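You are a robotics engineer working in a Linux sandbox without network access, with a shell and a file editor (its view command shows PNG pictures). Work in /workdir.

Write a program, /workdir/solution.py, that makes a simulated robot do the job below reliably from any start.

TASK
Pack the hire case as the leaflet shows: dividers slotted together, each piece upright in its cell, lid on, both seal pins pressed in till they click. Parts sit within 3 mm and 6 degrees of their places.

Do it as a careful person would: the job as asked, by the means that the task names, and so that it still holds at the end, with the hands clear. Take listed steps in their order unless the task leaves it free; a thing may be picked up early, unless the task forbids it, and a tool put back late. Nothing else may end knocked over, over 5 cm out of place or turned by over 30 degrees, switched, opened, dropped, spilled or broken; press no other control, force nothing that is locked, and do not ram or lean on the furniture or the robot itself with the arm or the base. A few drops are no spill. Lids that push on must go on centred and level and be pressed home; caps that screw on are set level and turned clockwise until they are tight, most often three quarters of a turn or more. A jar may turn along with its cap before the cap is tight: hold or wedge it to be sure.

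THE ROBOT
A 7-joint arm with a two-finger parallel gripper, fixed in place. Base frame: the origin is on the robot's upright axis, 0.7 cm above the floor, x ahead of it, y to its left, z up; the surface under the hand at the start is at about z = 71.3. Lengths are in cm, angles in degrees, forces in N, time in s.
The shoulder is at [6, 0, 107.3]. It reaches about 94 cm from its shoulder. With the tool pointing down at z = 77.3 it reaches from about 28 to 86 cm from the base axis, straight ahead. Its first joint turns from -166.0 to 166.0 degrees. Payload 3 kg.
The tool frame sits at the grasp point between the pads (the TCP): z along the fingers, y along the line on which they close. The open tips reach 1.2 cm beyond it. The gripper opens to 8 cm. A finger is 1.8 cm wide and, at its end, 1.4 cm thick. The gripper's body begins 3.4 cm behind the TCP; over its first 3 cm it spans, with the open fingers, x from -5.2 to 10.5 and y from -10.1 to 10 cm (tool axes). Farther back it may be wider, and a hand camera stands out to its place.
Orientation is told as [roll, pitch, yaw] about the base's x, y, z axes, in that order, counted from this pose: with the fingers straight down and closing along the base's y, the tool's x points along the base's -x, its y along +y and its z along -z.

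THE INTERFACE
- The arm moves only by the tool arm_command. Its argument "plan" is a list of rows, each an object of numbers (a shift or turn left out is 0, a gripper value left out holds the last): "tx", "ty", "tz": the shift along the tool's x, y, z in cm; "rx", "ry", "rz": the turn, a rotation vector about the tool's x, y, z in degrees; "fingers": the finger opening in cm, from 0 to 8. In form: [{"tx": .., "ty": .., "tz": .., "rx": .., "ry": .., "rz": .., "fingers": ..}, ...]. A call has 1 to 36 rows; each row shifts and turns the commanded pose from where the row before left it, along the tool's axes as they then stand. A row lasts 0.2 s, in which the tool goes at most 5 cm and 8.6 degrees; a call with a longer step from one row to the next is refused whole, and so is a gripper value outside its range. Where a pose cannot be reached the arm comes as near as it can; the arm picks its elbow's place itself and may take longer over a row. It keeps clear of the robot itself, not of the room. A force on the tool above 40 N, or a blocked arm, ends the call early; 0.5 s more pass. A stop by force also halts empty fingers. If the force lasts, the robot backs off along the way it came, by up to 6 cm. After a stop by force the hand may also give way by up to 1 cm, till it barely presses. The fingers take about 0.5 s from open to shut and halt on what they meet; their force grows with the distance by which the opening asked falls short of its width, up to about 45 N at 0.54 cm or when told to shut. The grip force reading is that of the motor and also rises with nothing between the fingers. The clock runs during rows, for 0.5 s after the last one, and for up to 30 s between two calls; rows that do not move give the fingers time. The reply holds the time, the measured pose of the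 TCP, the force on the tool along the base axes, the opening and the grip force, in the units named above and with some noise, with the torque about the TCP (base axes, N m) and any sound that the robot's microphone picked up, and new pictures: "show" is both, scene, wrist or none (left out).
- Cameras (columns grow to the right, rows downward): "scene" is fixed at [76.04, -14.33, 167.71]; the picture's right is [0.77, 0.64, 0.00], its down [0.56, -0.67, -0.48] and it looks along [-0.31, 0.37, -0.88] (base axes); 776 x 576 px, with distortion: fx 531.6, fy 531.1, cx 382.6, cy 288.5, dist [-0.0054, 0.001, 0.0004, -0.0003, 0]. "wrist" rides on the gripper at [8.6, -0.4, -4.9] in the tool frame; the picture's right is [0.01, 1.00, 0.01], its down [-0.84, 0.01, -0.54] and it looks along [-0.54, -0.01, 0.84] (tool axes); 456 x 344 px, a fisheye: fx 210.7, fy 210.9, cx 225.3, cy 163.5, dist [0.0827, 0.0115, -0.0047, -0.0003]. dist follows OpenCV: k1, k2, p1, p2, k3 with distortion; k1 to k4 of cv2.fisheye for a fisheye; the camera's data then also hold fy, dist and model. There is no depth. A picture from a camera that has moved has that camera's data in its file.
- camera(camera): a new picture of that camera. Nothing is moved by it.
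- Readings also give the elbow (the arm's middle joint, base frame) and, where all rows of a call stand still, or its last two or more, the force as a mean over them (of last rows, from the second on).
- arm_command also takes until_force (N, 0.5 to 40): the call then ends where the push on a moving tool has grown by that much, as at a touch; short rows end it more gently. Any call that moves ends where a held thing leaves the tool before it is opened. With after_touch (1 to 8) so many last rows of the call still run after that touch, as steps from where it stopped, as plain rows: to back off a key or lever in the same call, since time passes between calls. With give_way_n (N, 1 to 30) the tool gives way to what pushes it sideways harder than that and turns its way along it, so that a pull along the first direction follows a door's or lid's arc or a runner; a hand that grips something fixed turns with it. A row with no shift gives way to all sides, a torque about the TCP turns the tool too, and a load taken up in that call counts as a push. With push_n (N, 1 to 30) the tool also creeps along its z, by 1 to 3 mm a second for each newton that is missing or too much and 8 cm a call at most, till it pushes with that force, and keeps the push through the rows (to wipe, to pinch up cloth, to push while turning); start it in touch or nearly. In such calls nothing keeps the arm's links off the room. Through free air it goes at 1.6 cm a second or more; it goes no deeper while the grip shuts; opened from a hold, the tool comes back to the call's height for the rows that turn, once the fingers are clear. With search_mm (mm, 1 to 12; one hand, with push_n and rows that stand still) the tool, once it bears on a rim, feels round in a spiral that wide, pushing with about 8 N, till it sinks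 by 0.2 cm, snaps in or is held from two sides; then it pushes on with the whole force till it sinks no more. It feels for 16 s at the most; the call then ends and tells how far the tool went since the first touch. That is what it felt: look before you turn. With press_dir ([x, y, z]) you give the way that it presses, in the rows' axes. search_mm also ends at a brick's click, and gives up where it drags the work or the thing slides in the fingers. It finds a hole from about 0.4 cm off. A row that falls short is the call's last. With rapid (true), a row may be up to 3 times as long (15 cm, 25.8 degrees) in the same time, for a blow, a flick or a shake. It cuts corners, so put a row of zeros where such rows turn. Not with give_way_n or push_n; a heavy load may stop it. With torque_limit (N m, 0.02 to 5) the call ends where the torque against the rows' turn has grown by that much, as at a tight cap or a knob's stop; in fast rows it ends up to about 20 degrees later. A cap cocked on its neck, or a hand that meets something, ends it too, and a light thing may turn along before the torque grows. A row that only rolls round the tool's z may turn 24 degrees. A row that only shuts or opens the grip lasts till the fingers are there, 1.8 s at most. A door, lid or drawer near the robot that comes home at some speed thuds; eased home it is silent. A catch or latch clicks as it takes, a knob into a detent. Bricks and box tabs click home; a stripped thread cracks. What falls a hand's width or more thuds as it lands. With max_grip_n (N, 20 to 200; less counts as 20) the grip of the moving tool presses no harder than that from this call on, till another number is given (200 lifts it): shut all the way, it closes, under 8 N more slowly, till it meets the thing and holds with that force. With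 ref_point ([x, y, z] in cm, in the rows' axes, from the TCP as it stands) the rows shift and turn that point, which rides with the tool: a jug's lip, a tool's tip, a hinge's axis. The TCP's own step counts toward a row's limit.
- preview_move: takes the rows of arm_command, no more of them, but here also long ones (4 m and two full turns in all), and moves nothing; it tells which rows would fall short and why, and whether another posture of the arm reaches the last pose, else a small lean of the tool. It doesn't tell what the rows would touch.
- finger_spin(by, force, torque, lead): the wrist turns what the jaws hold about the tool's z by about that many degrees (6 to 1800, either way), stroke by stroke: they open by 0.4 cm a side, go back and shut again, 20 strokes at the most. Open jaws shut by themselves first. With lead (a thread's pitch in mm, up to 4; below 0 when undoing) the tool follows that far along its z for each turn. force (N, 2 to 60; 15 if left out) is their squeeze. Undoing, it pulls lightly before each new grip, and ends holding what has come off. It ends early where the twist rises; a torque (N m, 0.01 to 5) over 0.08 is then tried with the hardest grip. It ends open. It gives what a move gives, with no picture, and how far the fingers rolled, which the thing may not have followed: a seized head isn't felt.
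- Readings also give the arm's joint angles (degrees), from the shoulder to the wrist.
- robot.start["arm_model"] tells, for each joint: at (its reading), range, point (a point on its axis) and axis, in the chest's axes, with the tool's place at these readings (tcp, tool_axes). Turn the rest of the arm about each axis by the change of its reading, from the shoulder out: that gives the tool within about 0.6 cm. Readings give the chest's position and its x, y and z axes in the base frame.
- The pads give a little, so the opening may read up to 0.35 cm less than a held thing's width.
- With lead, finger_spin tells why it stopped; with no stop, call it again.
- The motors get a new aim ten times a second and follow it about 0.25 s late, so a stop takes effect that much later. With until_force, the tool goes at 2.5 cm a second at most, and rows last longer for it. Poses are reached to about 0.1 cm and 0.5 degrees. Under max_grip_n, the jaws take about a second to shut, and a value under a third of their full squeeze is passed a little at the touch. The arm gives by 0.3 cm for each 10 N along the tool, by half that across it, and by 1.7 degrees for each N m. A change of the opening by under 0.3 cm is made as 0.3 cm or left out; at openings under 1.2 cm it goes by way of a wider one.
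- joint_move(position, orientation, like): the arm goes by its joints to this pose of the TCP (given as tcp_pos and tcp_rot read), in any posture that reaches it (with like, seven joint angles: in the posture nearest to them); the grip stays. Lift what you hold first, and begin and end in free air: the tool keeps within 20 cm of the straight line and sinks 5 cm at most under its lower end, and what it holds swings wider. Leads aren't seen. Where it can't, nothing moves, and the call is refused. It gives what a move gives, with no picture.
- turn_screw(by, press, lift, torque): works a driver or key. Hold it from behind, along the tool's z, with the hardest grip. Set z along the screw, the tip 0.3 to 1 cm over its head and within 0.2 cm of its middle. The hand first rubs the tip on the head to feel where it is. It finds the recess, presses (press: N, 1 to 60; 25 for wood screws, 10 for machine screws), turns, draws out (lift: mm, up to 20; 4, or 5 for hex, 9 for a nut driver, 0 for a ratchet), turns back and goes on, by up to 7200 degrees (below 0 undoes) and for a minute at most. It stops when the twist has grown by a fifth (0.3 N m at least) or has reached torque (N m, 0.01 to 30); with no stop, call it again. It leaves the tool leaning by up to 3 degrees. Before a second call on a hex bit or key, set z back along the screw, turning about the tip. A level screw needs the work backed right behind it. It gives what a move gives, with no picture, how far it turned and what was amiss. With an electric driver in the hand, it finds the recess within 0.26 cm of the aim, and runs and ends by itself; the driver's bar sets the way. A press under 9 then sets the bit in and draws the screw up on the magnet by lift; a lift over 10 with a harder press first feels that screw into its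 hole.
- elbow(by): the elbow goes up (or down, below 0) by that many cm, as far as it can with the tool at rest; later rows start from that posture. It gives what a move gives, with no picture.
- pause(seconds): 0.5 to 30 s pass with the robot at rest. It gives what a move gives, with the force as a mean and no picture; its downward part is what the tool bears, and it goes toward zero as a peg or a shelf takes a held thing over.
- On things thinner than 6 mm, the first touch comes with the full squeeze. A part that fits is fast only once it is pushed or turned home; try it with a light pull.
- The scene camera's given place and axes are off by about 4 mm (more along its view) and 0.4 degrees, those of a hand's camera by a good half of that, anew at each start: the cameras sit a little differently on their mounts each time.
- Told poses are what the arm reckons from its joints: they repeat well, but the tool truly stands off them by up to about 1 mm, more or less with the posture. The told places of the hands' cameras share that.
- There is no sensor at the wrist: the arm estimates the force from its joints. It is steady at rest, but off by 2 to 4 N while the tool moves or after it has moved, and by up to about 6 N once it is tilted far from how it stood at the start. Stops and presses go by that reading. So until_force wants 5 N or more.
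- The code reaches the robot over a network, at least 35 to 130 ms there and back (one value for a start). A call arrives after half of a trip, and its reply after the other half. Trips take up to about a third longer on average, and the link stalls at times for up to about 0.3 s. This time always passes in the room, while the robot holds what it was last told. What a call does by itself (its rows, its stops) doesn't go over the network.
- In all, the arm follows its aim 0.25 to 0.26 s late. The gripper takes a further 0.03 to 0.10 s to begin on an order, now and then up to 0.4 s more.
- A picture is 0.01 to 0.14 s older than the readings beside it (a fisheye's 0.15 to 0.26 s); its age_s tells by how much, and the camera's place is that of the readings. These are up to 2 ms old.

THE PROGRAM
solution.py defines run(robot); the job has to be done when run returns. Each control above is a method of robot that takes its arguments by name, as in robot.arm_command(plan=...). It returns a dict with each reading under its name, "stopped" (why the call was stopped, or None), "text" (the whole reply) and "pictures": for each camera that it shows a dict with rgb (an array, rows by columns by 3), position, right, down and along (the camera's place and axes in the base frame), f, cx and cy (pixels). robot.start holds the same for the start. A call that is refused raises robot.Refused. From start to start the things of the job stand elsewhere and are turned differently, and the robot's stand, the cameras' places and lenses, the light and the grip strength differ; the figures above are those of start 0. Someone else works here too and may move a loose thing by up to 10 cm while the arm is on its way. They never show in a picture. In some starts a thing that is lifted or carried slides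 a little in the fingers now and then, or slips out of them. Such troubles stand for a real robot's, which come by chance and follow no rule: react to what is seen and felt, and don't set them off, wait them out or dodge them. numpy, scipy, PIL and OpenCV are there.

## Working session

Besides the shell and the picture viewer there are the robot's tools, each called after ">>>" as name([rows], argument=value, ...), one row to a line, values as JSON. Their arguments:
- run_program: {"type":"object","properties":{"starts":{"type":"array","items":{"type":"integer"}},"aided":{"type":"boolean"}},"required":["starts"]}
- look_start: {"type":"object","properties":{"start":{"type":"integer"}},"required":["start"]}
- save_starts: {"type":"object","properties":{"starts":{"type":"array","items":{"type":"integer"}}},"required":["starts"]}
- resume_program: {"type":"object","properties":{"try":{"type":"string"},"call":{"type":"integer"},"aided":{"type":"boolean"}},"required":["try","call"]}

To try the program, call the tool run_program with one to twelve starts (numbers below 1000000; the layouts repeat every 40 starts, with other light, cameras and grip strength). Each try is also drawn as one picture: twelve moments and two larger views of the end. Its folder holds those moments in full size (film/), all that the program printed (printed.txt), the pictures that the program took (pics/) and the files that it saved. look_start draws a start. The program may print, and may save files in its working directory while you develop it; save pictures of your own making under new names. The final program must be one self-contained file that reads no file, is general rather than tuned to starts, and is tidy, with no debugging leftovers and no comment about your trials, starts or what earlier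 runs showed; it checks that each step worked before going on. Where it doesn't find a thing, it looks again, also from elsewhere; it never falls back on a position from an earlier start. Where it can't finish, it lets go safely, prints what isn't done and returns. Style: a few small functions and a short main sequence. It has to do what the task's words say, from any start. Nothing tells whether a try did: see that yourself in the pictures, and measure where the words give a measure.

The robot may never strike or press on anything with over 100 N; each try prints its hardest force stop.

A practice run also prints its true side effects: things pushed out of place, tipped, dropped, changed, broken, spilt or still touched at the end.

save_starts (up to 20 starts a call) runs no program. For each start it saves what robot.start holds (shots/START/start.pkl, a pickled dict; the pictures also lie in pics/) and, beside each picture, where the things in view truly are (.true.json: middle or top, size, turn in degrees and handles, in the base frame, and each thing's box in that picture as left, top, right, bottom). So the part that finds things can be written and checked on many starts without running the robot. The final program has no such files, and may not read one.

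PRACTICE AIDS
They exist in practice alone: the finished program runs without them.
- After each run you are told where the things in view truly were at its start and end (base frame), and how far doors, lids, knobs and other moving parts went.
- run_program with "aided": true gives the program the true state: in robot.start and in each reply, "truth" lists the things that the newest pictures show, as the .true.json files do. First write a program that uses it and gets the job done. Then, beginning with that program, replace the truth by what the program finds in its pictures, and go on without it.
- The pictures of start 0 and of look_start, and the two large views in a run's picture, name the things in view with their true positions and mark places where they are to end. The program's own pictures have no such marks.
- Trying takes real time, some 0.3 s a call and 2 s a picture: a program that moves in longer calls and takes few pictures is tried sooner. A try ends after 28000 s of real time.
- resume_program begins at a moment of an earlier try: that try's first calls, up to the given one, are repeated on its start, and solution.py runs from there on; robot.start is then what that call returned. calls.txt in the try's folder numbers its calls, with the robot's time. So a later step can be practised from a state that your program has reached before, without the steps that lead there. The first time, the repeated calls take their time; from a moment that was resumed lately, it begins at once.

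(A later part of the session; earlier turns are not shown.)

```bash
cd /workdir && cat src/e_bench.py src/f_case.py src/g_dividers.py
```

```text
# ---------------------------------------------------------------- keeping clear of things

TRAVEL_HEIGHT = 15.0


@dataclass
class Grasp:
    frame: Pose         # the thing's pose
    grip: Pose          # the tool's pose in that frame
    width: float
    slack: float        # by how much the fingers open wider
    cost: float = 0.0
    thing: object = None

    @property
    def pose(self):
        return self.frame @ self.grip

    @property
    def opening(self):
        return self.width + self.slack


def hand_boxes(opening):
    """The hand as boxes in the tool's frame, by their ranges in x, y and z; the fingers' come first."""
    inner = opening / 2
    finger = [(0.9, FINGER_THICKNESS, (-0.5, TIP)), (1.0, 1.8, (-1.2, -0.5)), (1.1, 2.3, (-2, -1.2)), (1.1, 2.7, (-3.7, -2))]
    boxes = [[(-half, half), sorted([side * inner, side * (inner + thick)]), zs]
             for half, thick, zs in finger for side in (-1, 1)]
    return np.array(boxes + [[(-2.2, 2.2), (-10.1, 10.1), (-5, -3.6)], [(-3.2, 3.2), (-10.1, 10.1), (-11, -5)],
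                             [(-5.3, 11.4), (-2.5, 2.5), (-11, -5.1)], [(-5.5, 5.5), (-5.5, 5.5), (-28, -11)]])


def gaps(pose, opening, cloud, ground):
    """How far each finger and the hand's body, which is given extra room, stay off the points and the ground."""
    boxes = hand_boxes(opening)
    points = pose.local(cloud[norm(cloud - pose([0, 0, -8])) < 23])
    out = np.abs(points[:, None] - boxes.mean(2)) - np.ptp(boxes, axis=2) / 2
    lowest = pose.p[2] + np.sum(np.min(boxes * pose.R[2, :, None], 2), 1)
    free = np.minimum(np.min(norm(out.clip(0)) + out.max(2).clip(None, 0), 0, initial=9.0), 4 * (lowest - ground))
    return np.array([free[:8:2].min(), free[1:8:2].min(), free[8:].min() - 0.3])


def block_cloud(x, y, z):
    """Points on the sides and the top of a block that stands round the origin."""
    xs, ys = (np.linspace(-half, half, int(half / 0.3) + 2) for half in (x, y))
    top = grid(xs, ys, z)
    border = np.vstack([top[0], top[-1], top[:, 0], top[:, -1]])
    return np.vstack([top[::2, ::2].reshape(-1, 3)] + [border - drop * Z for drop in np.arange(0, z, 1.4)])


def cup_cloud(cup, scale):
    height = cup.kind.height
    rings = [ring(CUP_RADIUS, z, 24) for z in np.linspace(0.5, height, 5)] + [ring(1.0, height, 6)]
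    return cup.pose(scale * np.vstack(rings))


class Bench:
    """What is known of the things on the table, and the moves that keep clear of them."""

    def __init__(self, robot):
        self.arm = Arm(robot)
        self.scale = 1.0
        self.mat = self.case = self.leaflet = self.lid = None
        self.dividers, self.cups = [], []       # those that aren't packed yet
        self.packed = set()                     # the kinds and cells of the cups in the case
        self.held = None                        # the grasp of what is in the hand
        self.pins, self.holders = [], []
        self.last_trouble = "a part isn't seen in its place"

    def obstacles(self):
        scale, parts = self.scale, [np.zeros((0, 3))]
        parts += [foot + scale * ring(HOLDER_RADIUS, z, 12) for foot in self.holders for z in (0.8, 1.6, HOLDER_HEIGHT)]
        parts += [pin(solid) for pin in self.pins for solid in pin_solids(scale)]
        if self.case:
            parts += [self.case(scale * block_cloud(*size)) for size in (RIM, LEDGE, LUG)]
        if self.lid:
            parts += [self.lid(scale * block_cloud(*size)) for size in (LID, HANDLE, (*LUG[:2], TAB_THICKNESS))]
        if self.leaflet:
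            width, height = LEAFLET_SIZE
            parts += [self.leaflet(grid(np.arange(-1.5, width + 2) - width / 2, np.arange(height), 0.3).reshape(-1, 3))]
        parts += [d.pose(scale * block_cloud(d.length / 2, WALL / 2, DIVIDER_HEIGHT)) for d in self.dividers]
        cups = self.cups + [Cup(kind, self.at(x, y, FLOOR)) for kind, x, y in self.packed]
        return np.vstack(parts + [cup_cloud(cup, scale) for cup in cups])

    def ground(self, point):
        return on_ground(point, self.mat, self.scale)

    def at(self, x, y, z=0.0, yaw=0.0):
        """A pose that is given in the case's frame and in nominal lengths."""
        return self.case.nudged([*self.scale * np.array([x, y, z]), 0, 0, yaw])

    def route(self, pose):
        """The lowest way to the pose on which the hand stays clear."""
        cloud = self.obstacles()
        cloud = cloud[cloud[:, 2] > self.mat.p[2] + TRAVEL_HEIGHT - 6]
        for height in self.mat.p[2] + TRAVEL_HEIGHT + np.array([0, 5, 10, 16]):
            poses = self.arm.route(pose, height)
            if all(gaps(step, 8, cloud, 0).min() > 1 for step in poses if step.p[2] > height - 0.1):
                break
        return poses

    def go(self, pose, fingers=None):
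        self.arm.follow(self.route(pose), fingers)

    def look_from(self, pose, fingers=None):
        self.arm.follow(self.route(pose) + [pose] * 2, fingers, show="wrist")
        self.arm.trim()
        return self.arm.view()

    def look_at(self, target, distance, yaw=0, slant=4):
        """A view of the target, with the fingers out of the way; the yaw counts from the arm's heading."""
        cloud, fingers = self.obstacles(), None if self.held else 8
        if self.arm.is_wound_up() and not self.held:
            self.go(from_polar([outward(self.mat.p), 40, self.mat.p[2] + 35, 0, 0, 0]))
            self.arm.unwind()
            print("  unwound", self.arm.reply["joint angles"])  #D
        for pose in self.arm.vantages(target, distance, yaw, slant):
            if strain(pose) < 1.2 and gaps(pose, 8, cloud, self.mat.p[2] + 7).min() > 2:
                return self.look_from(pose, fingers)
        return self.look_from(within_reach(Pose(target + 28 * Z, hand(outward(target)))), fingers)

    def choose(self, grasps, room, least=0.05):
        """The cheapest grasp in reach with the least gap round the hand; less than room counts against it."""
        cloud, rated = self.obstacles(), []
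        for cost, grasp in sorted(((g.cost + strain(g.pose), g) for g in grasps), key=lambda pair: pair[0]):
            if cost == np.inf or len(rated) >= 12 and cost > rated[11][0]:
                break
            free = gaps(grasp.pose, grasp.opening, cloud, self.ground(grasp.pose.p)[2])
            if free[:2].min() > least and free[2] > 0.05:
                cost += 3 * np.sum(np.maximum(1 - free / room, 0) ** 2)
                rated = sorted(rated + [(cost, grasp)], key=lambda pair: pair[0])
        for _, grasp in rated[:12]:
            if self.arm.can_follow(self.route(grasp.pose)):
                return grasp
        raise Trouble("the hand has no room")

    def above(self, pose, height=TRAVEL_HEIGHT):
        return within_reach(pose.shifted((self.mat.p[2] + height - pose.p[2]) * Z))

    def lower(self, pose):
        """Feels its way down to the pose, making up for the arm's lag on the last stretch."""
        arm = self.arm
        if not arm.feel(pose.shifted(2 * Z)):
            return False
        return arm.feel(pose.shifted(0.7 * flat(arm.aim.p - arm.pose.p)), step=0.3)

    def take(self, grasp):
        """Goes down on a thing from above and closes on it."""
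        arm = self.arm
        if not self.lower(grasp.pose) and arm.pose.p[2] > grasp.pose.p[2] + 0.35:
            raise Trouble("something is in the hand's way")
        self.held = grasp
        arm.close_on(grasp.width)
        if not self.holding() or arm.opening > 1.1 * grasp.width + 0.15:
            raise Trouble("the fingers missed")
        error = grasp.pose.inverse() @ arm.pose
        kept = Pose(error.p * [1, 0, 1], turn(turn_vector(error.R) * Y))    # the pads square up the rest
        self.held = replace(grasp, grip=grasp.grip @ kept)

    def holding(self):
        return self.arm.opening > squeeze(self.held.width) + 0.1

    def load(self):
        """The pose of the thing in the hand."""
        return self.arm.pose @ self.held.grip.inverse()

    def set_down(self, place, gap=0.4, force=6):
        """Lowers the thing in the hand until it rests. Returns how far over its place that is."""
        if self.lower((place @ self.held.grip).shifted(gap * Z)):
            self.arm.sink(gap + 0.8, force, 0.15)
        print("  down", place.local(self.load().p), turn_vector(place.R.T @ self.load().R), self.arm.opening)  #D
        return self.load().p[2] - place.p[2]

    def release(self, slack=1.2):
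        width, self.held = max(self.held.width, self.arm.opening), None
        self.arm.grip(width + min(slack, 0.4), width + slack)
        self.arm.shift(3 * Z)

    def let_go(self):
        """Puts what is still in the hand back where it came from, and raises the hand."""
        if self.held and self.holding() and norm(self.arm.pose.p - self.held.pose.p) > 0.5:
            self.go(self.above(self.held.pose, 12))
            self.set_down(self.held.frame)
        if self.held:
            self.release(self.held.slack)
        self.go(self.above(self.arm.aim, max(TRAVEL_HEIGHT, self.arm.aim.p[2] - self.mat.p[2])))

    def press(self, spot, proud, force):
        """Presses a thing that stands proud down to the spot with shut fingers. Returns what is left, and any sound."""
        arm = self.arm
        home = min((spot @ Pose(TIP * Z, hand(yaw)) for yaw in (0, 180)), key=strain)
        self.go(home.shifted((proud + 4) * Z), fingers=0)
        self.lower(home.shifted((proud + 0.6) * Z))
        arm.sink(proud + 2, force, 0.15)
        left, sound = arm.pose.p[2] - home.p[2], str(arm.reply.get("heard"))
        print("  pressed", home.local(arm.pose.p), sound)  #D
        arm.shift(4 * Z)
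        return left, sound

    def track_case(self, views):
        """Updates the case's pose; where the views don't show it at its place, looks for it from higher up."""
        model = case_model(self.scale)
        fit = refine(views, self.case, model, (0.3, 0.3, 0, 0, 0, 1), (5, 3, 2))
        if norm(fit.pose.p - self.case.p) > 0.12 or fit.support < 0.6: print("  track", self.case.local(fit.pose.p), round(fit.pose.yaw - self.case.yaw, 2), round(fit.support, 2))  #D
        if fit.support < 0.55:
            views = [self.look_at(self.case.p, 36), self.look_at(self.case.p, 28, 90)]
            fit = best_fit(views, [self.case, spot_case(views, self.case)], model, (1, 1, 0, 0, 0, 3), (8, 5, 3, 2))
            print("  track again", self.case.local(fit.pose.p), round(fit.pose.yaw - self.case.yaw, 2), round(fit.support, 2))  #D
        if fit.support < 0.4:
            raise Trouble("the case isn't to be seen")
        self.case = fit.pose


# ---------------------------------------------------------------- step 1: the case

def locate_mat(bench):
    """Finds the mat in the scene camera's picture or, failing that, in views from the hand."""
    arm = bench.arm
    scene = View(arm.robot.camera(camera="scene")["pictures"]["scene"])
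    views = [scene]
    for azimuth in (60, 20, -20, -60):
        bench.mat = spot_mat(views, ROUGH_WORK_HEIGHT)
        if bench.mat:
            return scene
        high = from_polar([azimuth, 50, ROUGH_WORK_HEIGHT + 40, 0, 0, 0])
        arm.follow(arm.route(high, high.p[2]) + [high] * 2, show="wrist")
        views.append(arm.view())
    raise Trouble("the mat isn't to be seen")


def study_case(bench):
    """Measures the case from all sides, which also tells how the hand's camera sits, and feels its floor."""
    arm, model, mount_doubt = bench.arm, case_model(1), (0.2, 0.2, 0.3, 0.3, 0.3, 0.3)
    scene = locate_mat(bench)
    views = [bench.look_at(bench.mat.p, 40, slant=12)]
    bench.mat = spot_mat([scene, *views], ROUGH_WORK_HEIGHT) or bench.mat
    case = refine(views, spot_case(views, bench.mat), model, (1, 1, 1, 0, 0, 3), (6, 4, 2)).pose
    behind = [bench.look_at(bench.mat([12 * side, 26, 8]), 40, 25 * side, 40) for side in (1, -1)]
    bench.leaflet = find_leaflet([scene, *views, *behind], bench.mat)
    for distance, yaw, slant in ((27, -90, 5), (24, 0, 20), (27, 90, 5), (24, 170, 20)):
        views.append(bench.look_at(case([0, 0, 4]), distance, yaw, slant))
    fit = refine(views, case, model, (1, 1, 2, 0, 0, 3, 0.04, *mount_doubt), (8, 5, 3, 2))
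    print("case", fit.pose.p, fit.growth, fit.support, arm.mount, "leaflet", fit.pose.local(bench.leaflet.p))  #D
    if fit.support < 0.5:
        arm.mount[:] = 0
        raise Trouble("the case isn't to be seen")
    views += [bench.look_at(fit.pose([13 * side, 0, 4]), 15, -90 * side) for side in (-1, 1)]
    bench.go(Pose(fit.pose([0, 0, 8]), hand(outward(fit.pose.p))), fingers=0)
    if arm.sink(5.5, step=0.5) or not arm.sink(2.5):
        raise Trouble("the case's floor isn't where it seemed to be")
    case = fit.pose.shifted((arm.pose.p[2] - TIP - FLOOR - fit.pose.p[2]) * Z)
    print("floor", case.p - fit.pose.p, arm.reply["ft_force"])  #D
    arm.shift(7 * Z, 1.5)
    final = refine(views, case, case_model(fit.growth), (0.3, 0.3, 0, 0, 0, 1, 0.01, *mount_doubt), (3, 2, 2))
    bench.case, bench.scale = final.pose, fit.growth * final.growth
    bench.mat = fit_mat(views[:5], bench.mat.shifted((case.p[2] - bench.mat.p[2]) * Z), bench.scale)
    bench.leaflet = find_leaflet([scene, views[0], *behind], bench.mat)
    print("case", bench.case.p, bench.scale, final.support, arm.mount, "mat", bench.case.local(bench.mat.p), "leaflet", bench.case.local(bench.leaflet.p))  #D
    _pk.dump((bench.case.p, bench.case.R, bench.scale, arm.mount), open("cal.pkl", "wb"))  #D


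# ---------------------------------------------------------------- step 2: the dividers

DIVIDER_PLACES = [(LONG, 0, 3, 0), (LONG, 0, -3, 0), (SHORT, 0, 0, 90), (SHORT, -6, 0, 90), (SHORT, 6, 0, 90)]
STORE_X = -30.0         # the end of the mat on which the lid and the dividers are laid out


def survey_store(bench):
    views = [bench.look_at(bench.at(STORE_X, y).p, distance) for y, distance in ((4, 28), (-11, 23), (-19, 23), (-26, 23))]
    bench.lid = find_lid(views[:2], bench.at(STORE_X, 4), bench.scale).pose
    bench.dividers = find_dividers(views[1:], bench.at(STORE_X, -14), bench.scale)
    print("store", bench.case.local(bench.lid.p), [(d.length, bench.case.local(d.pose.p)[:2], round(d.support, 2)) for d in bench.dividers])  #D


def divider_grasps(divider, scale):
    """Grasps of the top edge: best near the middle, worst where the fingers can't follow it into the case."""
    end = scale * divider.length / 2
    for x in np.r_[0, np.arange(end - 2.25, 0.5, -0.3)]:
        at_slot = abs(wrap(x - end, scale * CELL) - scale * WALL) < 1.5
        hindered = at_slot and divider.length == SHORT
        cost = x / 8 + 2 * hindered + at_slot
        height = scale * DIVIDER_HEIGHT + TIP - (1.2 if hindered else 1.8)
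        for side, yaw, slack in product((1, -1), (0, 180), (1.3, 0.7, 0.45)):
            grip = Pose(np.array([side * x, 0, height]), hand(yaw))
            yield Grasp(divider.pose, grip, WALL, slack, cost + 0.3 / slack, divider)


def shove_divider(bench, divider):
    """Pushes a divider along its length, so that its end stands out from its neighbours."""
    frame = divider.pose.nudged([0, 0, 0, 0, 0, 180 * (divider.pose.R[:, 0] @ bench.mat.R[:, 0] < 0)])
    behind = np.array([bench.scale * divider.length / 2 + FINGER_THICKNESS + 0.6, 0, 2.4 + TIP])
    start = bench.choose([Grasp(frame, Pose(behind, hand(yaw)), 0, 0) for yaw in (90, 270)], 0.3, -0.3).pose
    bench.go(bench.above(start, 10), fingers=0)
    if bench.lower(start):
        bench.arm.feel(start.shifted(-4.6 * frame.R[:, 0]), 10, 0.3)
        print("  shoved", frame.local(bench.arm.pose.p) - behind, bench.arm.reply["ft_force"])  #D
        bench.arm.shift(0.8 * frame.R[:, 0], 0.3)
    bench.arm.shift(4 * Z)
    bench.dividers = []


def choose_divider(bench, length):
    """A grasp of a divider of this length; where they stand too close for the fingers, it makes room."""
    for _ in range(3):
        if not any(divider.length == length for divider in bench.dividers):
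            survey_store(bench)
        dividers = [divider for divider in bench.dividers if divider.length == length]
        if not dividers:
            raise Trouble("no such divider stands ready")
        with suppress(Trouble):
            return bench.choose([grasp for divider in dividers for grasp in divider_grasps(divider, bench.scale)], 0.6)
        shove_divider(bench, min(dividers, key=lambda divider: bench.mat.local(divider.pose.p)[0]))
    raise Trouble("the fingers don't fit between the dividers")


def take_divider(bench, length):
    """Picks a divider out of its clips after a close look."""
    grasp = choose_divider(bench, length)
    targets = [grasp.frame([0, 0, DIVIDER_HEIGHT]) - aside * bench.case.R[:, 1] for aside in (7, 2)]
    views = [bench.look_at(target, 19, polar(grasp.pose)[3], 0) for target in targets]
    fit = refine(views, grasp.frame, divider_model(length, bench.scale), (0.15, 0.2, 0, 0, 0, 1), (3, 2))
    print("divider", length, "grasp", grasp.grip.p, grasp.opening, "relook", grasp.frame.local(fit.pose.p), round(fit.support, 2))  #D
    if fit.support < 0.6 or norm(fit.pose.p - grasp.frame.p) > 0.3:
        raise Trouble("the divider has moved")
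    grasp.frame = fit.pose
    bench.go(bench.above(grasp.pose, 9), fingers=grasp.opening)
    bench.take(grasp)
    bench.dividers.remove(grasp.thing)
    bench.arm.shift(3 * Z, 0.5)


def way_in(place, length, scale):
    """A divider's poses on its way past the rim: one corner dips in, moves up to the wall, and the other follows."""
    corner, rim = scale * length / 2, scale * (RIM[2] - FLOOR)
    steps = ((-0.25, 0.8, 4), (-0.25, -0.5, 4), (0.05, -0.5, 4), (0.05, -0.35, 0), (0, -0.7, 0))
    return [place.nudged([corner + x, 0, rim + z, 0, tilt, 0]) @ Pose(-corner * X) for x, z, tilt in steps]


def insert_divider(bench, length, x, y, yaw):
    """Lowers the divider in the hand into the case. Returns how far over its place it came to rest."""
    arm, grip = bench.arm, bench.held.grip
    yaw = min((yaw, yaw + 180), key=lambda angle: strain(bench.at(x, y, FLOOR, angle) @ grip))
    bench.track_case([bench.look_from(Pose(bench.case([0, 0, 17]), bench.at(x, y, 0, yaw).R @ grip.R))])
    place = bench.at(x, y, FLOOR, yaw)
    first, *others = [pose @ grip for pose in way_in(place, length, bench.scale)]
    bench.go(first.shifted(3 * Z))
    bench.lower(first)
    lag = flat(arm.aim.p - first.p)
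    for pose in others:
        arm.feel(pose.shifted(lag), 6, 0.25)
        if arm.reply["stopped"]: print("  caught", place.local(bench.load().p))  #D
    arm.sink(RIM[2])
    print("  down", place.local(bench.load().p), turn_vector(place.R.T @ bench.load().R), arm.opening)  #D
    return bench.load().p[2] - place.p[2]


def bring_divider(bench, length, x, y, yaw):
    take_divider(bench, length)
    if not any(insert_divider(bench, length, x, y, yaw) < 1.7 for _ in range(2)):
        raise Trouble("the divider doesn't go in")
    bench.release()


def divider_is_in(bench, length, x, y, yaw):
    """Looks at a divider's place from above and from the side, and presses it down where it stands proud."""
    model = divider_model(length, bench.scale)
    for _ in range(4):
        top = bench.at(x, y, FLOOR + DIVIDER_HEIGHT, yaw)
        facing = wrap(top.yaw + 90 - outward(top.p) - 45, 180) + 45
        views = [bench.look_at(top.p, 19, facing, slant) for slant in (3, 32)]
        bench.track_case(views)
        place = bench.at(x, y, FLOOR, yaw)
        guesses = [place.nudged([0, 0, z, 0, tilt * z, 0]) for z in (0, 0.5, 1, 1.6) for tilt in (0, 5, -5)][2:]
        fit = best_fit(views, guesses, model, (0.2, 0.2, 0.5, 0, 3, 1), (5, 3, 2))
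        print("  seen", place.local(fit.pose.p), turn_vector(place.R.T @ fit.pose.R), round(fit.support, 2))  #D
        if fit.support < 0.6:
            return False
        proud, along = max((place.local(fit.pose(along * X))[2], along) for along in (CELL, -CELL))
        if proud < 0.2:
            return True
        bench.press(top.nudged([along * (lean(fit.pose) > 1.5), 0, 0, 0, 0, 0]), proud, 15)
    raise Trouble("the divider doesn't go home")


def pack_dividers(bench):
    for place in DIVIDER_PLACES:
        persist(bench, bring_divider, divider_is_in, *place)
```

```bash
cd /workdir && cat src/h_cups.py src/i_lid.py src/j_pins.py src/z_main.py; cat dev/t.py dev/harness.py dev/mk.sh dev/sub.py dev/sum.py
```

```text
# ---------------------------------------------------------------- step 3: the pieces

CUP_PLACES = ([(VOTIVE, x, 0) for x in (-9, -3, 3, 9)] + [(SHOT, x, y) for y in (6, -6) for x in (-3, 3)]
              + [(POT, x, y) for y in (6, -6) for x in (-9, 9)])
TABLE_SPOTS = ((-8, -17), (14, -17), (36, -17), (36, 6), (16, 8), (-8, 8))


def survey_cups(bench):
    views = [bench.look_at(bench.at(x, y).p, 27) for x, y in TABLE_SPOTS]
    feet = bench.case(grid(np.arange(-24, 54, 0.45), np.arange(-29, 26, 0.45), -0.2))
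    cups = [cup for cup in find_cups(views, feet, bench.mat, bench.scale)
            if outside(*bench.case.local(cup.pose.p)[:2], bench.scale * RIM) > 1]
    bench.cups = []
    for cup in cups:
        kinds = [other.kind for other in bench.cups] + [kind for kind, _, _ in bench.packed]
        if kinds.count(cup.kind) < 4:
            bench.cups.append(cup)
    print("cups", [(c.kind.name[:2], *bench.case.local(c.pose.p)[:2].round(1).tolist(), round(lean(c.pose)), round(float(c.support), 2)) for c in cups])  #D


def cup_grasps(cup, scale):
    """Grasps of the part that stands out of the case. A leaning hand reaches farther, most with its pads' tips."""
    lowest = scale * (RIM[2] - FLOOR) + 0.25
    for pitch, short in [(pitch, 0) for pitch in (0, 15, -15, 28, -28, 40)] + [(44, 0.4), (48, 0.8)]:
        height = lowest + TIP * np.cos(np.radians(pitch)) + FINGER_WIDTH / 2 * np.sin(np.radians(abs(pitch)))
        for yaw, slack in product(range(0, 360, 15), (2.6, 1.0)):
            grip = Pose((height - short / 2) * Z + short * towards(yaw), hand(yaw, pitch))
            yield Grasp(cup.pose, grip, 2 * scale * CUP_RADIUS, slack, abs(pitch) / 12 + 3 * short, cup)


def take_cup(bench, kind):
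    """Picks the handiest cup of a kind after a close look."""
    if not any(cup.kind is kind for cup in bench.cups):
        survey_cups(bench)
    cups = [cup for cup in bench.cups if cup.kind is kind]
    if not cups:
        raise Trouble(f"no {kind.name} stands ready")
    grasp = bench.choose([grasp for cup in cups for grasp in cup_grasps(cup, bench.scale)], 1.2)
    view = bench.look_from(bench.above(grasp.pose, 13), fingers=grasp.opening)
    fit = refine([view], grasp.frame, cup_model(kind, bench.scale), (0.3, 0.3), (5, 3, 2))
    print(kind.name, bench.case.local(grasp.frame.p), round(lean(grasp.frame)), "grasp", polar(grasp.pose)[[1, 3, 4, 5]].round(), grasp.slack, "relook", (fit.pose.p - grasp.frame.p)[:2], round(fit.support, 2))  #D
    if fit.support < 0.35 or norm(fit.pose.p - grasp.frame.p) > 0.6:
        raise Trouble(f"the {kind.name} has moved")
    bench.take(replace(grasp, frame=fit.pose))
    bench.cups.remove(grasp.thing)
    bench.arm.shift(2 * Z)


def diagonal(bench, grasp, foot):
    """The grasp, moved to a cup in a cell and turned so that the fingers come between its neighbours."""
    across = heading(grasp.grip.R[:, 1]) - bench.case.yaw
    frames = [Pose(foot + 0.5 * Z, turn((yaw - across) * Z)) for yaw in (45, 135, 225, 315)]
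    best = bench.choose([replace(grasp, frame=frame, slack=1.2) for frame in frames], 1.0, -0.4)
    return replace(best, frame=Pose(foot, best.frame.R))


def bring_cup(bench, kind, x, y):
    take_cup(bench, kind)
    put = diagonal(bench, bench.held, bench.at(x, y, FLOOR).p)
    bench.look_from(bench.above(put.pose, 13))
    if bench.set_down(put.frame) > 2:
        raise Trouble(f"the {kind.name} doesn't go into its cell")
    bench.release()


def cup_is_in(bench, kind, x, y):
    """Looks into a cell and centres the cup that stands there."""
    for tolerance in (0.17, 0.17, 0.2, 0.23, 0.28):
        view = bench.look_at(bench.at(x, y, kind.height).p, 14, polar(bench.arm.aim)[3], 0)
        bench.track_case([view])
        cell = bench.at(x, y, FLOOR)
        guesses = [cell] + [cell.shifted(0.45 * towards(yaw)) for yaw in range(0, 360, 60)]
        fit = best_fit([view], guesses, mouth_model(kind, bench.scale), (0.3, 0.3), (4, 3, 2))
        print("  seen", cell.local(fit.pose.p)[:2], round(fit.support, 2))  #D
        if fit.support < 0.58:
            return False
        bench.packed.add((kind, x, y))
        if norm(fit.pose.p - cell.p) < tolerance:
            return True
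        grasp = diagonal(bench, next(cup_grasps(Cup(kind, fit.pose), bench.scale)), fit.pose.p)
        bench.go(grasp.pose.shifted(4 * Z), fingers=grasp.opening)
        bench.take(grasp)
        bench.set_down(Pose(cell.p, grasp.frame.R))
        bench.release()
    raise Trouble(f"the {kind.name} doesn't stay in the middle of its cell")


def pack_cups(bench):
    for place in CUP_PLACES:
        persist(bench, bring_cup, cup_is_in, *place)


# ---------------------------------------------------------------- step 4: the lid

def lid_grasps(lid, scale):
    """Grasps of the handle by its sides or, less good, by its ends."""
    for yaw, pitch in product((0, 90, 180, 270), (0, 12, -12, 24, 36)):
        grip = Pose((scale * (LID[2] + 0.5) + TIP) * Z, hand(yaw, pitch))
        by_ends = yaw in (90, 270)
        yield Grasp(lid, grip, 2 * scale * HANDLE[0 if by_ends else 1], 2.4, abs(pitch) / 12 + 4 * by_ends)


def take_lid(bench):
    """Lifts the lid by its handle, first drawing its tab out from under the case's ledge."""
    arm, scale = bench.arm, bench.scale
    area = Pose(flat(bench.lid.p) + bench.mat.p[2] * Z)
    views = [bench.look_at(area([0, 0, 4]), distance, yaw) for distance, yaw in ((32, 70), (25, 0))]
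    fit = find_lid(views, area, scale)
    print("lid", bench.case.local(fit.pose.p), round(wrap(fit.pose.yaw - bench.case.yaw, 180)), round(lean(fit.pose), 1), round(fit.support, 2))  #D
    if fit.support < 0.4:
        raise Trouble("the lid isn't to be seen")
    bench.lid = fit.pose
    grasp = bench.choose(lid_grasps(fit.pose, scale), 0.3)
    views.append(bench.look_from(bench.above(grasp.pose, 15), fingers=8))
    fit = refine(views, fit.pose, lid_model(scale), (0.3, 0.3, 0.1, 0.5, 0.5, 1), (3, 2))
    if refine(views[-1:], fit.pose, lid_model(scale), (0.1, 0.1), (2,)).support < 0.4:
        raise Trouble("the lid has moved")
    bench.go(bench.above(grasp.pose, 11), fingers=grasp.opening)
    bench.take(replace(grasp, frame=fit.pose))
    for step in (0.8 * Z, 3 * unit(flat(fit.pose.p - bench.case.p)), 4 * Z):
        arm.feel(within_reach(arm.aim.shifted(step)), 10)
    bench.go(bench.above(arm.aim, 20))


def bring_lid(bench):
    bench.track_case([bench.look_at(bench.case([0, 0, 4]), 22, yaw) for yaw in (-80, 80)])
    take_lid(bench)
    places = [bench.at(0, 0, LEDGE[2], yaw) for yaw in (0, 180)]
    place = min(places, key=lambda place: abs(wrap(place.yaw - bench.load().yaw)) / 90 + strain(place @ bench.held.grip))
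    seated = place @ bench.held.grip
    bench.look_from(bench.above(seated, 20))
    bench.go(seated.shifted(7 * Z))
    if bench.set_down(place, 1.6, 12) > 0.7:
        raise Trouble("the lid doesn't go on")
    bench.release(2.4)


def lid_is_on(bench):
    place = bench.at(0, 0, LEDGE[2])
    views = [bench.look_at(bench.case([0, 0, 6]), 22, yaw) for yaw in (90, 0)]
    fit = refine(views, place, lid_model(bench.scale), (0.3, 0.3, 0.3, 2, 2, 1), (5, 3, 2))
    print("  lid on", place.local(fit.pose.p), turn_vector(place.R.T @ fit.pose.R), round(fit.support, 2))  #D
    if fit.support > 0.55:
        bench.lid = fit.pose
    return fit.support > 0.55 and norm(fit.pose.p - place.p) < 0.5 and lean(fit.pose) < 1.8


def close_case(bench):
    persist(bench, bring_lid, lid_is_on)


# ---------------------------------------------------------------- step 5: the pins

PIN_SLANT = 50.0        # of the hand as it picks up a lying pin, so that it can then stand it up
TAB_TOP = LUG[2] + TAB_THICKNESS
PIN_SPOTS = ((-8, -17), (14, -17), (-30, -17), (-8, 10), (16, 8), (36, 6), (36, -17), (-30, 6))


def pin_grip(slant):
    """The tool's pose on a pin's head, in the pin's frame; a slant leans the hand over the head's end."""
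    return Pose(np.array([0.5 + abs(slant) / 500, 0, 0.75 + slant / 140]), lying(X, 0).R.T @ hand(0, slant))


def pin_grasps(pin, scale):
    """Grasps of a loose pin from all sides, each centred on what comes between the pads."""
    points = pin(np.vstack(pin_solids(scale) + [ring(SHANK_RADIUS, z, 6) for z in np.arange(-2, 0, 0.3)]))
    head = pin([0, 0, 0.6])
    for aside, pitch in product(range(0, 360, 15), range(-24, 45, 4)):
        yaw = heading(pin.R[:, 2]) + aside
        x, y, _ = Pose(head, turn(yaw * Z)).local(points).T
        low, high = np.percentile(y[np.abs(x) < FINGER_WIDTH / 2 + 0.2], [0, 100])
        pose = Pose(head + (low + high) / 2 * towards(yaw + 90) + min(0.5 + abs(pitch) / 150, 0.7) * Z, hand(yaw, pitch))
        cost = abs(wrap(aside, 90)) / 20 + abs(wrap(aside, 180)) / 60 + abs(pitch) / 20
        for slack in (1.6, 0.8):
            yield Grasp(pin, pin.inverse() @ pose, high - low, slack, cost)


def examine_pin(bench, head):
    """The pose of the pin whose head is near the point, from two close views, or None."""
    views = [bench.look_at(head, 18, yaw, 14) for yaw in (-20, 100)]
    spots = red_spots(views, head + grid(*[np.arange(-4, 4, 0.2)] * 2))
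    if not len(spots):
        return None
    fit = fit_pin(views, min(spots, key=lambda spot: norm(spot - head)), bench.mat, bench.scale)
    print("pin", bench.case.local(fit.pose.p), round(wrap(heading(fit.pose.R[:, 2]) - bench.case.yaw)), round(lean(fit.pose)), round(fit.support, 2))  #D
    return fit.pose if fit.support > 0.45 else None


def search_pin(bench):
    """Looks over the table until it finds a loose pin."""
    for x, y in PIN_SPOTS:
        views = [bench.look_at(bench.at(x, y).p, 27)]
        bench.holders = bench.holders or find_holders(views, bench.mat, bench.scale)
        spots = red_spots(views, bench.at(x, y)(grid(*[np.arange(-17, 17, 0.25)] * 2, 1.0)))
        for head in spots[outside(*bench.case.local(spots).T[:2], bench.scale * LUG) > 1][:3]:
            pin = examine_pin(bench, head)
            if pin:
                return pin
    raise Trouble("no loose pin is to be seen")


def move_pin(bench, pin, place):
    """Lays a loose pin down at the place, turned as nearly like it as the arm allows. Returns its new pose."""
    bench.pins = [pin]
    grasp = bench.choose(pin_grasps(pin, bench.scale), 0.6, -0.5)
    print("  grasp", grasp.grip.p, polar(grasp.pose), round(grasp.width, 1), grasp.slack, round(grasp.cost, 1))  #D
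    bench.go(bench.above(grasp.pose, 10), fingers=grasp.opening)
    bench.take(grasp)
    bench.pins = []
    bench.arm.shift(3 * Z)
    put = bench.choose([replace(bench.held, frame=place.nudged([0, 0, 0, by, 0, 0]), cost=abs(by) / 30)
                        for by in range(-180, 180, 15)], 0.1, -1)
    bench.go(bench.above(put.pose, 6))
    bench.set_down(put.frame)
    bench.release()
    return examine_pin(bench, put.frame([0, 0, HEAD_HEIGHT / 2])) or search_pin(bench)


def lay_out_pin(bench):
    """Gets a pin to lie on the cleared end of the mat with its head towards the case. Returns its pose."""
    pin, place = search_pin(bench), lying(bench.mat(bench.scale * np.array([32, -2, 1.0])), bench.mat.yaw + 180)
    for _ in range(4):
        yaw = heading(pin.R[:, 2])
        if norm(pin.p - place.p) < 3 and abs(wrap(yaw - bench.mat.yaw - 180)) < 20:
            return lying(flat(pin.p) + place.p[2] * Z, yaw)
        pin = move_pin(bench, pin, place)
    raise Trouble("the pin doesn't stay where it is laid")


def take_pin(bench):
    pin = lay_out_pin(bench)
    grasp = Grasp(pin, pin_grip(PIN_SLANT), 2 * bench.scale * HEAD_RADIUS, 3.0)
    view = bench.look_from(grasp.pose.shifted(5 * Z), fingers=grasp.opening)
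    fit = refine([view], pin, pin_model(bench.scale), (0, 0.3, 0.3, 5), (5, 3, 2))
    print("  relook", pin.local(fit.pose.p), turn_vector(pin.R.T @ fit.pose.R), round(fit.support, 2))  #D
    if fit.support < 0.5:
        raise Trouble("the pin has moved")
    bench.take(replace(grasp, frame=fit.pose))
    bench.arm.shift(3 * Z)


def bring_pin(bench, side):
    """Stands a pin in the hole of a tab, with the hand leaning away from the case."""
    take_pin(bench)
    seats = [(bench.at(side * HOLE_X, 0, TAB_TOP + 1, 90 - 90 * side + by), abs(by) / 30) for by in (0, 15, -15, 30, -30)]
    put = bench.choose([replace(bench.held, frame=seat, slack=0, cost=cost) for seat, cost in seats], 0.3)
    view = bench.look_from(put.pose.shifted(8 * Z))
    fit = refine([view], bench.load(), pin_model(bench.scale), (0.2, 0.05, 0.2, 1, 3), (5, 3, 2))
    print("  in hand", bench.load().local(fit.pose([0, 0, -2.3])) + 2.3 * Z, turn_vector(bench.load().R.T @ fit.pose.R), round(fit.support, 2), polar(put.pose))  #D
    for aside in (0 * X, 0.2 * X, -0.2 * X, 0.2 * Y, -0.2 * Y):
        if bench.set_down(put.frame @ Pose(aside - bench.scale * Z), SHANK_LENGTH + 0.3, 9) < 1.45:
            return bench.release(2)
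        bench.arm.shift(3 * Z)
    raise Trouble("the pin doesn't go into its hole")


def pin_is_in(bench, side):
    """Looks whether a pin stands in the tab, and presses it home."""
    seat = bench.at(side * HOLE_X, 0, TAB_TOP, 90 - 90 * side)
    view = bench.look_at(seat.p, 16, wrap(seat.yaw + 180 - outward(seat.p) - 45) + 45 + 20 * -side, 25)
    fit = best_fit([view], [seat.shifted(z * Z) for z in (0, 0.7, 1.4)], head_model(bench.scale), (0.2, 0.2, 0.4), (5, 3, 2))
    print("  seen", seat.local(fit.pose.p), round(fit.support, 2))  #D
    if fit.support < 0.5:
        return False
    left, sound = bench.press(seat.shifted(bench.scale * HEAD_HEIGHT * Z), max(seat.local(fit.pose.p)[2], 0.8), 30)
    if "snap" not in sound and "click" not in sound and left > 0.15:
        raise Trouble("the pin doesn't click home")
    return left > -0.6


def seal_case(bench):
    for side in (-1, 1):
        persist(bench, bring_pin, pin_is_in, side)


# ---------------------------------------------------------------- the job

def persist(bench, bring, is_in, *place, tries=10):
    """Brings a part to its place until it is seen to be there. After trouble, it looks at everything afresh."""
    trouble = None
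    for _ in range(tries):
        try:
            if trouble:
                bench.let_go()
            else:
                bring(bench, *place)
            if is_in(bench, *place):
                return
            trouble = None
        except Trouble as error:
            print("TROUBLE", error)  #D
            trouble = bench.last_trouble = error
        bench.dividers, bench.cups, bench.pins = [], [], []
    raise Trouble(bench.last_trouble)


def withdraw(bench):
    """Leaves the hand empty and clear of the work."""
    for _ in range(3):
        with suppress(Trouble):
            bench.let_go()
            return bench.go(bench.above(bench.arm.aim, 25))


def run(robot):
    bench = Bench(robot)
    steps = {"measuring the case": study_case, "dividers": pack_dividers, "pieces": pack_cups,
             "lid": close_case, "seal pins": seal_case}
    try:
        for name, step in list(steps.items()):
            step(bench)
            del steps[name]
        print("The case is packed and sealed.")
    except Trouble as trouble:
        print(f"Stopped because {trouble}. Not done: {', '.join(steps)}.")
    if bench.mat:
        bench.let_go(); bench.look_at(bench.case([0, 0, 4]), 30)  #D
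        withdraw(bench)
import sys; sys.path.insert(0,'/workdir'); sys.path.insert(0,'/workdir/dev')
import pickle, glob, time, json
from sol import *
import sol
from vis0 import tile
np.set_printoptions(precision=3,suppress=True,linewidth=200)
def tool_of(o): return Pose(np.array(o['tcp_pos'],float),Rotation.from_euler('xyz',o['tcp_rot'],degrees=True).as_matrix()@DOWN)
def wv(o,mount): return View(o['pictures']['wrist'],mount,tool_of(o),o['width'])
def draw(view,ptsets,crop=None,size=450,cols=((0,255,255),(255,0,255),(0,0,255),(255,255,0)),text=None,gain=1.):
    im=np.clip(view.data['rgb'][...,::-1]*float(gain),0,255).astype(np.uint8); qs=[view.project(np.reshape(p,(-1,3))) for p in ptsets]
    if crop is None: k=size/im.shape[1]; o=np.zeros(2); sh=(size,int(im.shape[0]*k))
    else:
        q=view.project(np.reshape(crop,(-1,3))) if crop is not True else np.vstack(qs)
        q=np.clip(q,0,[im.shape[1],im.shape[0]])
        lo,hi=q.min(0)-8,q.max(0)+8; w=(hi-lo).max(); o=(lo+hi)/2-w/2; k=size/w; sh=(size,size)
    out=cv2.warpAffine(im,np.array([[k,0,-k*o[0]],[0,k,-k*o[1]]]),sh,flags=cv2.INTER_CUBIC if k>=1 else cv2.INTER_LINEAR)
    for i,q in enumerate(qs):
        for x,y in (q-o)*k:
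            if -9<x<3000 and -9<y<3000: cv2.circle(out,(int(round(x)),int(round(y))),1 if k>1.4 else 0,cols[i%len(cols)],-1)
    if text is not None: cv2.putText(out,str(text),(4,18),0,.6,(0,255,255),2)
    return out
def ray(view,px):
    r=least_squares(lambda d:view.project(view.camera(np.r_[d,1.]))-px,[0,0.]).x
    return view.camera.p,unit(view.camera.R@np.r_[r,1.])
def hit(view,px,z):
    c,d=ray(view,np.array(px,float)); return c+d*(z-c[2])/d[2]
def start0():
    L=pickle.load(open('/workdir/runs/004_start0/log.pkl','rb'))[1:]+pickle.load(open('/workdir/runs/005_start0/log.pkl','rb'))[1:15]
    m=np.array([-0.069,-0.048,-0.259,-0.032,0.177,-0.19])
    h0,h1=np.array([34.16,42.076,71.92]),np.array([54.065,22.,71.92])
    return [wv(o,m) for o in L],Pose((h0+h1)/2,turn(heading(h1-h0)*Z))
def fitdims(vs,pose,d,fn,free=(0,1,2,5),spans=(5,3,2,2,2)):
    """fn(d)-> list of ('sil'|'line', points, contrast, n)"""
    d=np.array(d,float); free=list(free)
    for span in spans:
        M=[]
        for v in vs:
            for k,(kind,S,con,n) in enumerate(fn(d)):
                idx=np.arange(len(S))
                if kind=='sil': idx=cv2.convexHull(np.float32(v.project(pose(S))),None,True,False)[:,0]; idx=np.r_[idx,idx[0]]
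                Wt=np.eye(len(S))[idx]
                way=np.r_[0,np.cumsum(norm(np.diff(S[idx],axis=0)))]; at=(np.arange(n)[:,None]+[.5,.52])*way[-1]/n
                W=np.stack([np.interp(at,way,c) for c in Wt.T],-1); E=W@S
                ok=v.shows(v.project(pose(E[:,0])))
                q,nn,st=find_edges(v,pose(E),con,span); ok&=st>.04
                M.append((v,k,W[ok,0],q[ok],nn[ok]))
        def ap(x):
            st=np.zeros(6); st[free]=x[:len(free)]; return pose.nudged(st),d+x[len(free):]
        def res(x):
            P,dd=ap(x); S=fn(dd)
            return np.concatenate([((v.project(P(W@S[k][1]))-q)*n).sum(1) for v,k,W,q,n in M]+[x*.3])
        r=least_squares(res,np.zeros(len(free)+len(d)),loss='cauchy',f_scale=.2*span); pose,d=ap(r.x)
    return pose,d,np.median(abs(r.fun)),[[pose(W@fn(d)[k][1]) for v2,k,W,q,n in M if v2 is v] for v in vs]
import os
class Run:
        s.path=path=glob.glob('/workdir/runs/'+path)[0]; s.L=pickle.load(open(path+'/log.pkl','rb')); s.mount=np.zeros(6); s.k=int(path.split('start')[-1].split('_')[0])
        s.files={}
        for cam in ('wrist','scene'):
            fs=sorted(glob.glob(path+'/pics/*_%s.png'%cam),key=lambda f:int(f.split('/')[-1].split('_')[0]))
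            idx=[i for i,l in enumerate(s.L) if cam in l[2]['pictures']]
            s.files[cam]=dict(zip(idx,fs[len(fs)-len(idx):]))
        s.idx=list(s.files['wrist']); s.cache={}
        s.truth=s.L[0][2].get('truth')
        if os.path.exists(path+'/cal.pkl'):
            p,R,s.scale,m=pickle.load(open(path+'/cal.pkl','rb')); s.case=Pose(p,R); s.mount[:]=m
    def view(s,i,cam='wrist'):
        if (i,cam) not in s.cache:
            o=s.L[i][2]; o['pictures'][cam]['rgb']=cv2.imread(s.files[cam][i])[...,::-1].copy()
            s.cache[i,cam]=wv(o,s.mount) if cam=='wrist' else View(o['pictures'][cam])
        return s.cache[i,cam]
    @property
    def V(s): return [s.view(i) for i in s.idx]
    def things(s):
        T=[]
        for l in s.L:
            for t in l[2].get('truth') or []:
                if not any(u['name']==t['name'] and norm(np.subtract(u['centre'],t['centre']))<1 for u in T): T.append(t)
        return T
def ortho(views,frame,ur,vr,z,ppc=8):
    P=frame(grid(np.arange(*ur,1/ppc),np.arange(vr[1],vr[0],-1/ppc),z)); best=np.zeros(P.shape[:2]); out=np.zeros(P.shape,np.uint8)
    for v in views:
        q=v.project(P); w=v.shows(q)*(unit(v.camera.p-P)[...,2]); m=w>best; best[m]=w[m]; out[m]=sample(v.data['rgb'],q)[m][:,::-1]
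    return out
def moves(r,th=.25):
    """prints changes of true things over the calls"""
    last={}
    for i,l in enumerate(r.L):
        o=l[2]
        if o.get('heard'): print(i,'heard',o['heard'],l[3][-40:])
        if o.get('stopped') and 'as much as' not in o['stopped']: print(i,'STOP',o['stopped'],l[3][-60:])
def calls(r,a,b):
    for i in range(a,min(b+1,len(r.L))):
        n,kw,o,st=r.L[i]
        if 'tcp_pos' in o: print(i,n[:4],len(kw.get('plan',[])),'/'.join(st.split('/')[-4:-1]),'t',o['clock'],r.case.local(np.array(o['tcp_pos'])).round(2),'F',o['ft_force'],'w',o['width'],(o['stopped'] or '')[:50],o.get('heard') or '','P' if o['pictures'] else '')


# ---- dev harness
import pickle as _pk, traceback as _tb, sys as _sys, time as _time, builtins as _b
_LOG = []; _OUT = []
def print(*a):
    with np.printoptions(precision=2, suppress=True, linewidth=220):
        _OUT.append('[%d] ' % len(_LOG) + ' '.join(str(x) for x in a))
def _slim(o):
    o = dict(o); o['pictures'] = {k: {a: b for a, b in p.items() if a != 'rgb'} for k, p in (o.get('pictures') or {}).items()}
    return o
class _Spy:
    def __init__(s, r):
        s._r = r; s.start = r.start; s.Refused = r.Refused; _LOG.append(('start', {}, _slim(r.start), ''))
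    def __getattr__(s, name):
        def call(**kw):
            o = getattr(s._r, name)(**kw)
            st = [f.name for f in _tb.extract_stack()]; st = st[st.index('run') + 2:-1]
            _LOG.append((name, kw, _slim(o), '/'.join(st)))
            return o
        return call
_run = run
def run(robot):
    t0 = _time.process_time()
    try:
        _run(_Spy(robot))
    except Exception:
        _OUT.append(_tb.format_exc()); _b.print(_OUT[-1][-500:])
    finally:
        _OUT.append('cpu %.0f calls %d pics %d' % (_time.process_time() - t0, len(_LOG), sum(len(l[2]['pictures']) for l in _LOG)))
        _pk.dump(_LOG, open('log.pkl', 'wb')); open('out.txt', 'w').write('\n'.join(_OUT) + '\n'); _b.print(_OUT[-1])
#!/bin/bash
# mk.sh [extra files] : builds sol.py and solution.py
cd /workdir; cat src/*.py > sol.py; cat sol.py "$@" > solution.py; python3 -m py_compile solution.py
def sub(p,a,b,n=1):
    p='/workdir/src/'+p if '/' not in p else p
    s=open(p).read(); assert a in s,(p,a); open(p,'w').write(s.replace(a,b,n))
def cut(p,a,b,new):
    """replaces from a up to (not including) b; b None = the end"""
    p='/workdir/src/'+p; s=open(p).read(); i=s.index(a); j=len(s) if b is None else s.index(b,i+1); open(p,'w').write(s[:i]+new+s[j:])
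import sys,glob,re
for f in sorted(glob.glob('/workdir/runs/%s/out.txt'%sys.argv[1]),key=lambda f:(f.split('/')[-2][:3],int(re.search(r'start(\d+)',f).group(1)))):
    L=open(f).read().splitlines(); print('==',f.split('/')[-2],L[-1])
    n=0
    for l in L[:-1]:
        if re.search('TROUBLE|caught|track|unwound|Stopped|Error|pressed.*None',l):
            n+=1
            if n<12: print('  ',l[:150])
```

```bash
cd /workdir && for k in 3 8 37; do echo "=== $k"; cut -c1-260 runs/016_start$k/out.txt | tail -n +4 | tail -32; done
```

```text
=== 3
[41]   seen [-0.06 -0.03 -0.05] [ 0.   -0.16  0.05] 0.95
[44] divider 23.4 grasp [1.74 0.   3.38] 1.0 relook [ 0.03 -0.    0.  ] 0.94
[58]   down [-0.08  0.01 -0.03] [ 0.1  -0.   -0.12] 0.27
[62]   seen [-0.11  0.    0.02] [ 0.   -0.18 -0.06] 0.96
[65] divider 17.4 grasp [0.   0.   3.38] 1.0 relook [ 0.   -0.02  0.  ] 1.0
[79]   down [-0.01 -0.06 -0.  ] [ 0.   -0.1   0.02] 0.3
[83]   seen [ 0.06  0.03 -0.05] [-0.   -0.04  0.21] 1.0
[86] divider 17.4 grasp [0.   0.   3.38] 1.0 relook [ 0.02 -0.05  0.  ] 1.0
[100]   down [ 0.03 -0.07 -0.02] [-0.2   0.1   0.01] 0.3
[104]   seen [0.03 0.05 0.06] [0.   0.88 0.3 ] 1.0
[107] divider 17.4 grasp [0.   0.   3.38] 1.6 relook [ 0.04 -0.05  0.  ] 1.0
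[113] TROUBLE stopped in row 4: the held thing left the tool; the commanded pose is now the measured one
[118]   seen [0.06 0.06 1.03] [0.   2.91 0.08] 0.15
[122] store [-30.06   2.57  -0.14] [(17.4, array([-32.86, -14.76]), np.float64(0.44))]
[125] divider 17.4 grasp [0.   0.   3.38] 1.6 relook [-0.33  0.    0.  ] 0.57
[125] TROUBLE the divider has moved
[128]   seen [-0.05 -0.02  1.05] [-0.   -2.15  0.03] 0.17
[132] store [-30.07   2.57  -0.12] [(17.4, array([-31.76, -14.77]), np.float64(0.53))]
[135] divider 17.4 grasp [0.   0.   3.38] 1.6 relook [0.04 0.03 0.  ] 0.6
[149]   down [-0.02 -0.01  1.92] [-0.2  -0.2  -0.16] 0.3
[158]   down [-0.02 -0.04  1.94] [ 0.    0.1  -0.32] 0.3
[158] TROUBLE the divider doesn't go in
[161]   down [0.04 0.06 1.78] [0.1 0.3 0. ] 0.3
[166]   seen [0.03 0.   1.06] [0.   1.94 0.  ] 0.15
[170] store [-30.08   2.56  -0.12] []
[170] TROUBLE no such divider stands ready
[173]   seen [ 0.06 -0.08  1.06] [-0.    2.82 -0.09] 0.15
[177] store [-30.07   2.59  -0.11] []
[177] TROUBLE no such divider stands ready
[180]   seen [ 0.04 -0.1   1.06] [-0.    3.13 -0.11] 0.15
[180] Stopped because no such divider stands ready. Not done: dividers, pieces, lid, seal pins.
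cpu 10 calls 184 pics 72
=== 8
[20] store [-28.95   2.62  -0.16] [(23.4, array([-29.2 ,  -8.91]), np.float64(0.95)), (23.4, array([-29.22, -11.38]), np.float64(0.94)), (17.4, array([-29.26, -16.37]), np.float64(1.0)), (17.4, array([-29.26, -13.87]), np.float64(1.0)), (17.4, array([-29.27, -
[23] divider 23.4 grasp [-1.79  0.    3.1 ] 0.75 relook [-0.04  0.04  0.  ] 0.96
[37]   down [-0.02  0.01 -0.03] [ 0.1  -0.    0.05] 0.28
[41]   seen [-0.08 -0.07 -0.06] [-0.   -0.05 -0.27] 0.96
[44] divider 23.4 grasp [-1.79  0.    3.1 ] 0.75 relook [-0.02  0.01  0.  ] 0.97
[56]   caught [ 0.03 -0.01  3.68]
[57]   caught [-0.02  0.02  3.48]
[58]   down [0.06 0.05 3.13] [0.1  0.9  0.06] 0.28
[67]   down [0.18 0.01 2.63] [-0.2  -0.5   0.02] 0.28
[67] TROUBLE the divider doesn't go in
[70]   down [0.03 0.01 0.88] [-0.1  -1.    0.05] 0.28
[75]   seen [-0.1  -0.15  0.82] [ 0.   -1.25 -1.52] 0.19
[79] store [-28.91   2.61  -0.16] [(17.4, array([-29.21, -18.9 ]), np.float64(1.0)), (17.4, array([-29.24, -13.9 ]), np.float64(1.0)), (17.4, array([-29.23, -16.4 ]), np.float64(0.99)), (17.4, array([-31.87, -11.27]), np.float64(0.51))]
[79] TROUBLE no such divider stands ready
[82]   seen [-0.03  0.11  0.83] [ 0.   -0.33  0.11] 0.14
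[86] store [-28.93   2.6   -0.17] [(17.4, array([-29.2 , -18.91]), np.float64(0.95)), (17.4, array([-29.22, -13.91]), np.float64(1.0)), (17.4, array([-29.21, -16.41]), np.float64(1.0)), (17.4, array([-32.01, -11.29]), np.float64(0.58))]
[86] TROUBLE no such divider stands ready
[89]   seen [0.11 0.08 0.77] [0.   1.54 0.11] 0.16
[93] store [-28.97   2.6   -0.19] [(17.4, array([-29.21, -18.93]), np.float64(0.91)), (17.4, array([-29.22, -13.93]), np.float64(1.0)), (17.4, array([-29.23, -16.43]), np.float64(1.0)), (17.4, array([-31.76, -11.11]), np.float64(0.52))]
[93] TROUBLE no such divider stands ready
[96]   seen [0.11 0.12 0.79] [0.   1.51 0.12] 0.15
[100] store [-28.94   2.61  -0.16] [(17.4, array([-29.2 , -18.94]), np.float64(0.9)), (17.4, array([-29.21, -16.44]), np.float64(1.0)), (17.4, array([-29.21, -13.96]), np.float64(0.99)), (17.4, array([-31.86, -11.14]), np.float64(0.56))]
[100] TROUBLE no such divider stands ready
[103]   seen [-0.    0.1   0.81] [ 0.    0.08 -0.1 ] 0.16
[103] Stopped because no such divider stands ready. Not done: dividers, pieces, lid, seal pins.
cpu 9 calls 107 pics 52
=== 37
[20] store [-27.49   2.55  -0.16] [(23.4, array([-29.13,  -8.81]), np.float64(0.95)), (23.4, array([-29.14, -11.29]), np.float64(0.96)), (17.4, array([-29.16, -13.76]), np.float64(1.0)), (17.4, array([-29.17, -16.26]), np.float64(1.0))]
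[23] divider 23.4 grasp [-1.75  0.    3.08] 0.75 relook [-0.02  0.03  0.  ] 0.96
[37]   down [ 0.04  0.06 -0.01] [ 0.1  -0.   -0.04] 0.27
[41]   track [0.13 0.06 0.  ] -0.08 0.89
[41]   seen [-0.03 -0.06 -0.03] [-0.   -0.14  0.16] 0.94
[44] divider 23.4 grasp [1.75 0.   3.08] 0.75 relook [-0.02 -0.    0.  ] 0.98
[50] TROUBLE stopped in row 4: the held thing left the tool; the commanded pose is now the measured one
[55]   seen [-0.08 -0.13  0.81] [-0.04 -1.34 -1.67] 0.19
[59] store [-27.58   2.57  -0.17] [(17.4, array([-29.2 , -13.74]), np.float64(1.0)), (17.4, array([-29.21, -16.23]), np.float64(1.0))]
[59] TROUBLE no such divider stands ready
[62]   seen [0.08 0.14 0.76] [0.   1.13 0.03] 0.16
[66] store [-27.58   2.56  -0.15] [(17.4, array([-29.23, -13.74]), np.float64(1.0)), (17.4, array([-29.23, -16.23]), np.float64(1.0))]
[66] TROUBLE no such divider stands ready
[69]   seen [ 0.16 -0.14  0.79] [-0.    2.22  1.64] 0.18
[73] store [-27.6    2.54  -0.17] [(17.4, array([-29.23, -16.29]), np.float64(0.98)), (17.4, array([-29.22, -13.8 ]), np.float64(0.97))]
[73] TROUBLE no such divider stands ready
[76]   seen [-0.06  0.17  0.78] [ 0.   -0.78 -0.04] 0.17
[80] store [-27.58   2.53  -0.17] [(17.4, array([-29.21, -16.3 ]), np.float64(1.0)), (17.4, array([-29.19, -13.82]), np.float64(0.99))]
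[80] TROUBLE no such divider stands ready
[83]   seen [ 0.   -0.1   0.78] [ 0.   -0.18 -1.74] 0.17
[83] Stopped because no such divider stands ready. Not done: dividers, pieces, lid, seal pins.
cpu 9 calls 87 pics 51
```

```bash
cd /workdir && ls runs/016_start3 runs/016_start3/film; cat runs/016_start3/printed.txt | head -30
```

```text
runs/016_start3:
cal.pkl
calls.txt
film
film.png
log.pkl
out.txt
pics
printed.txt
solution.py

runs/016_start3/film:
00_0s.png
01_23s.png
02_46s.png
03_69s.png
04_90s.png
05_121s.png
06_146s.png
07_192s.png
08_225s.png
09_282s.png
10_334s.png
11_416s.png
cpu 10 calls 184 pics 72
```

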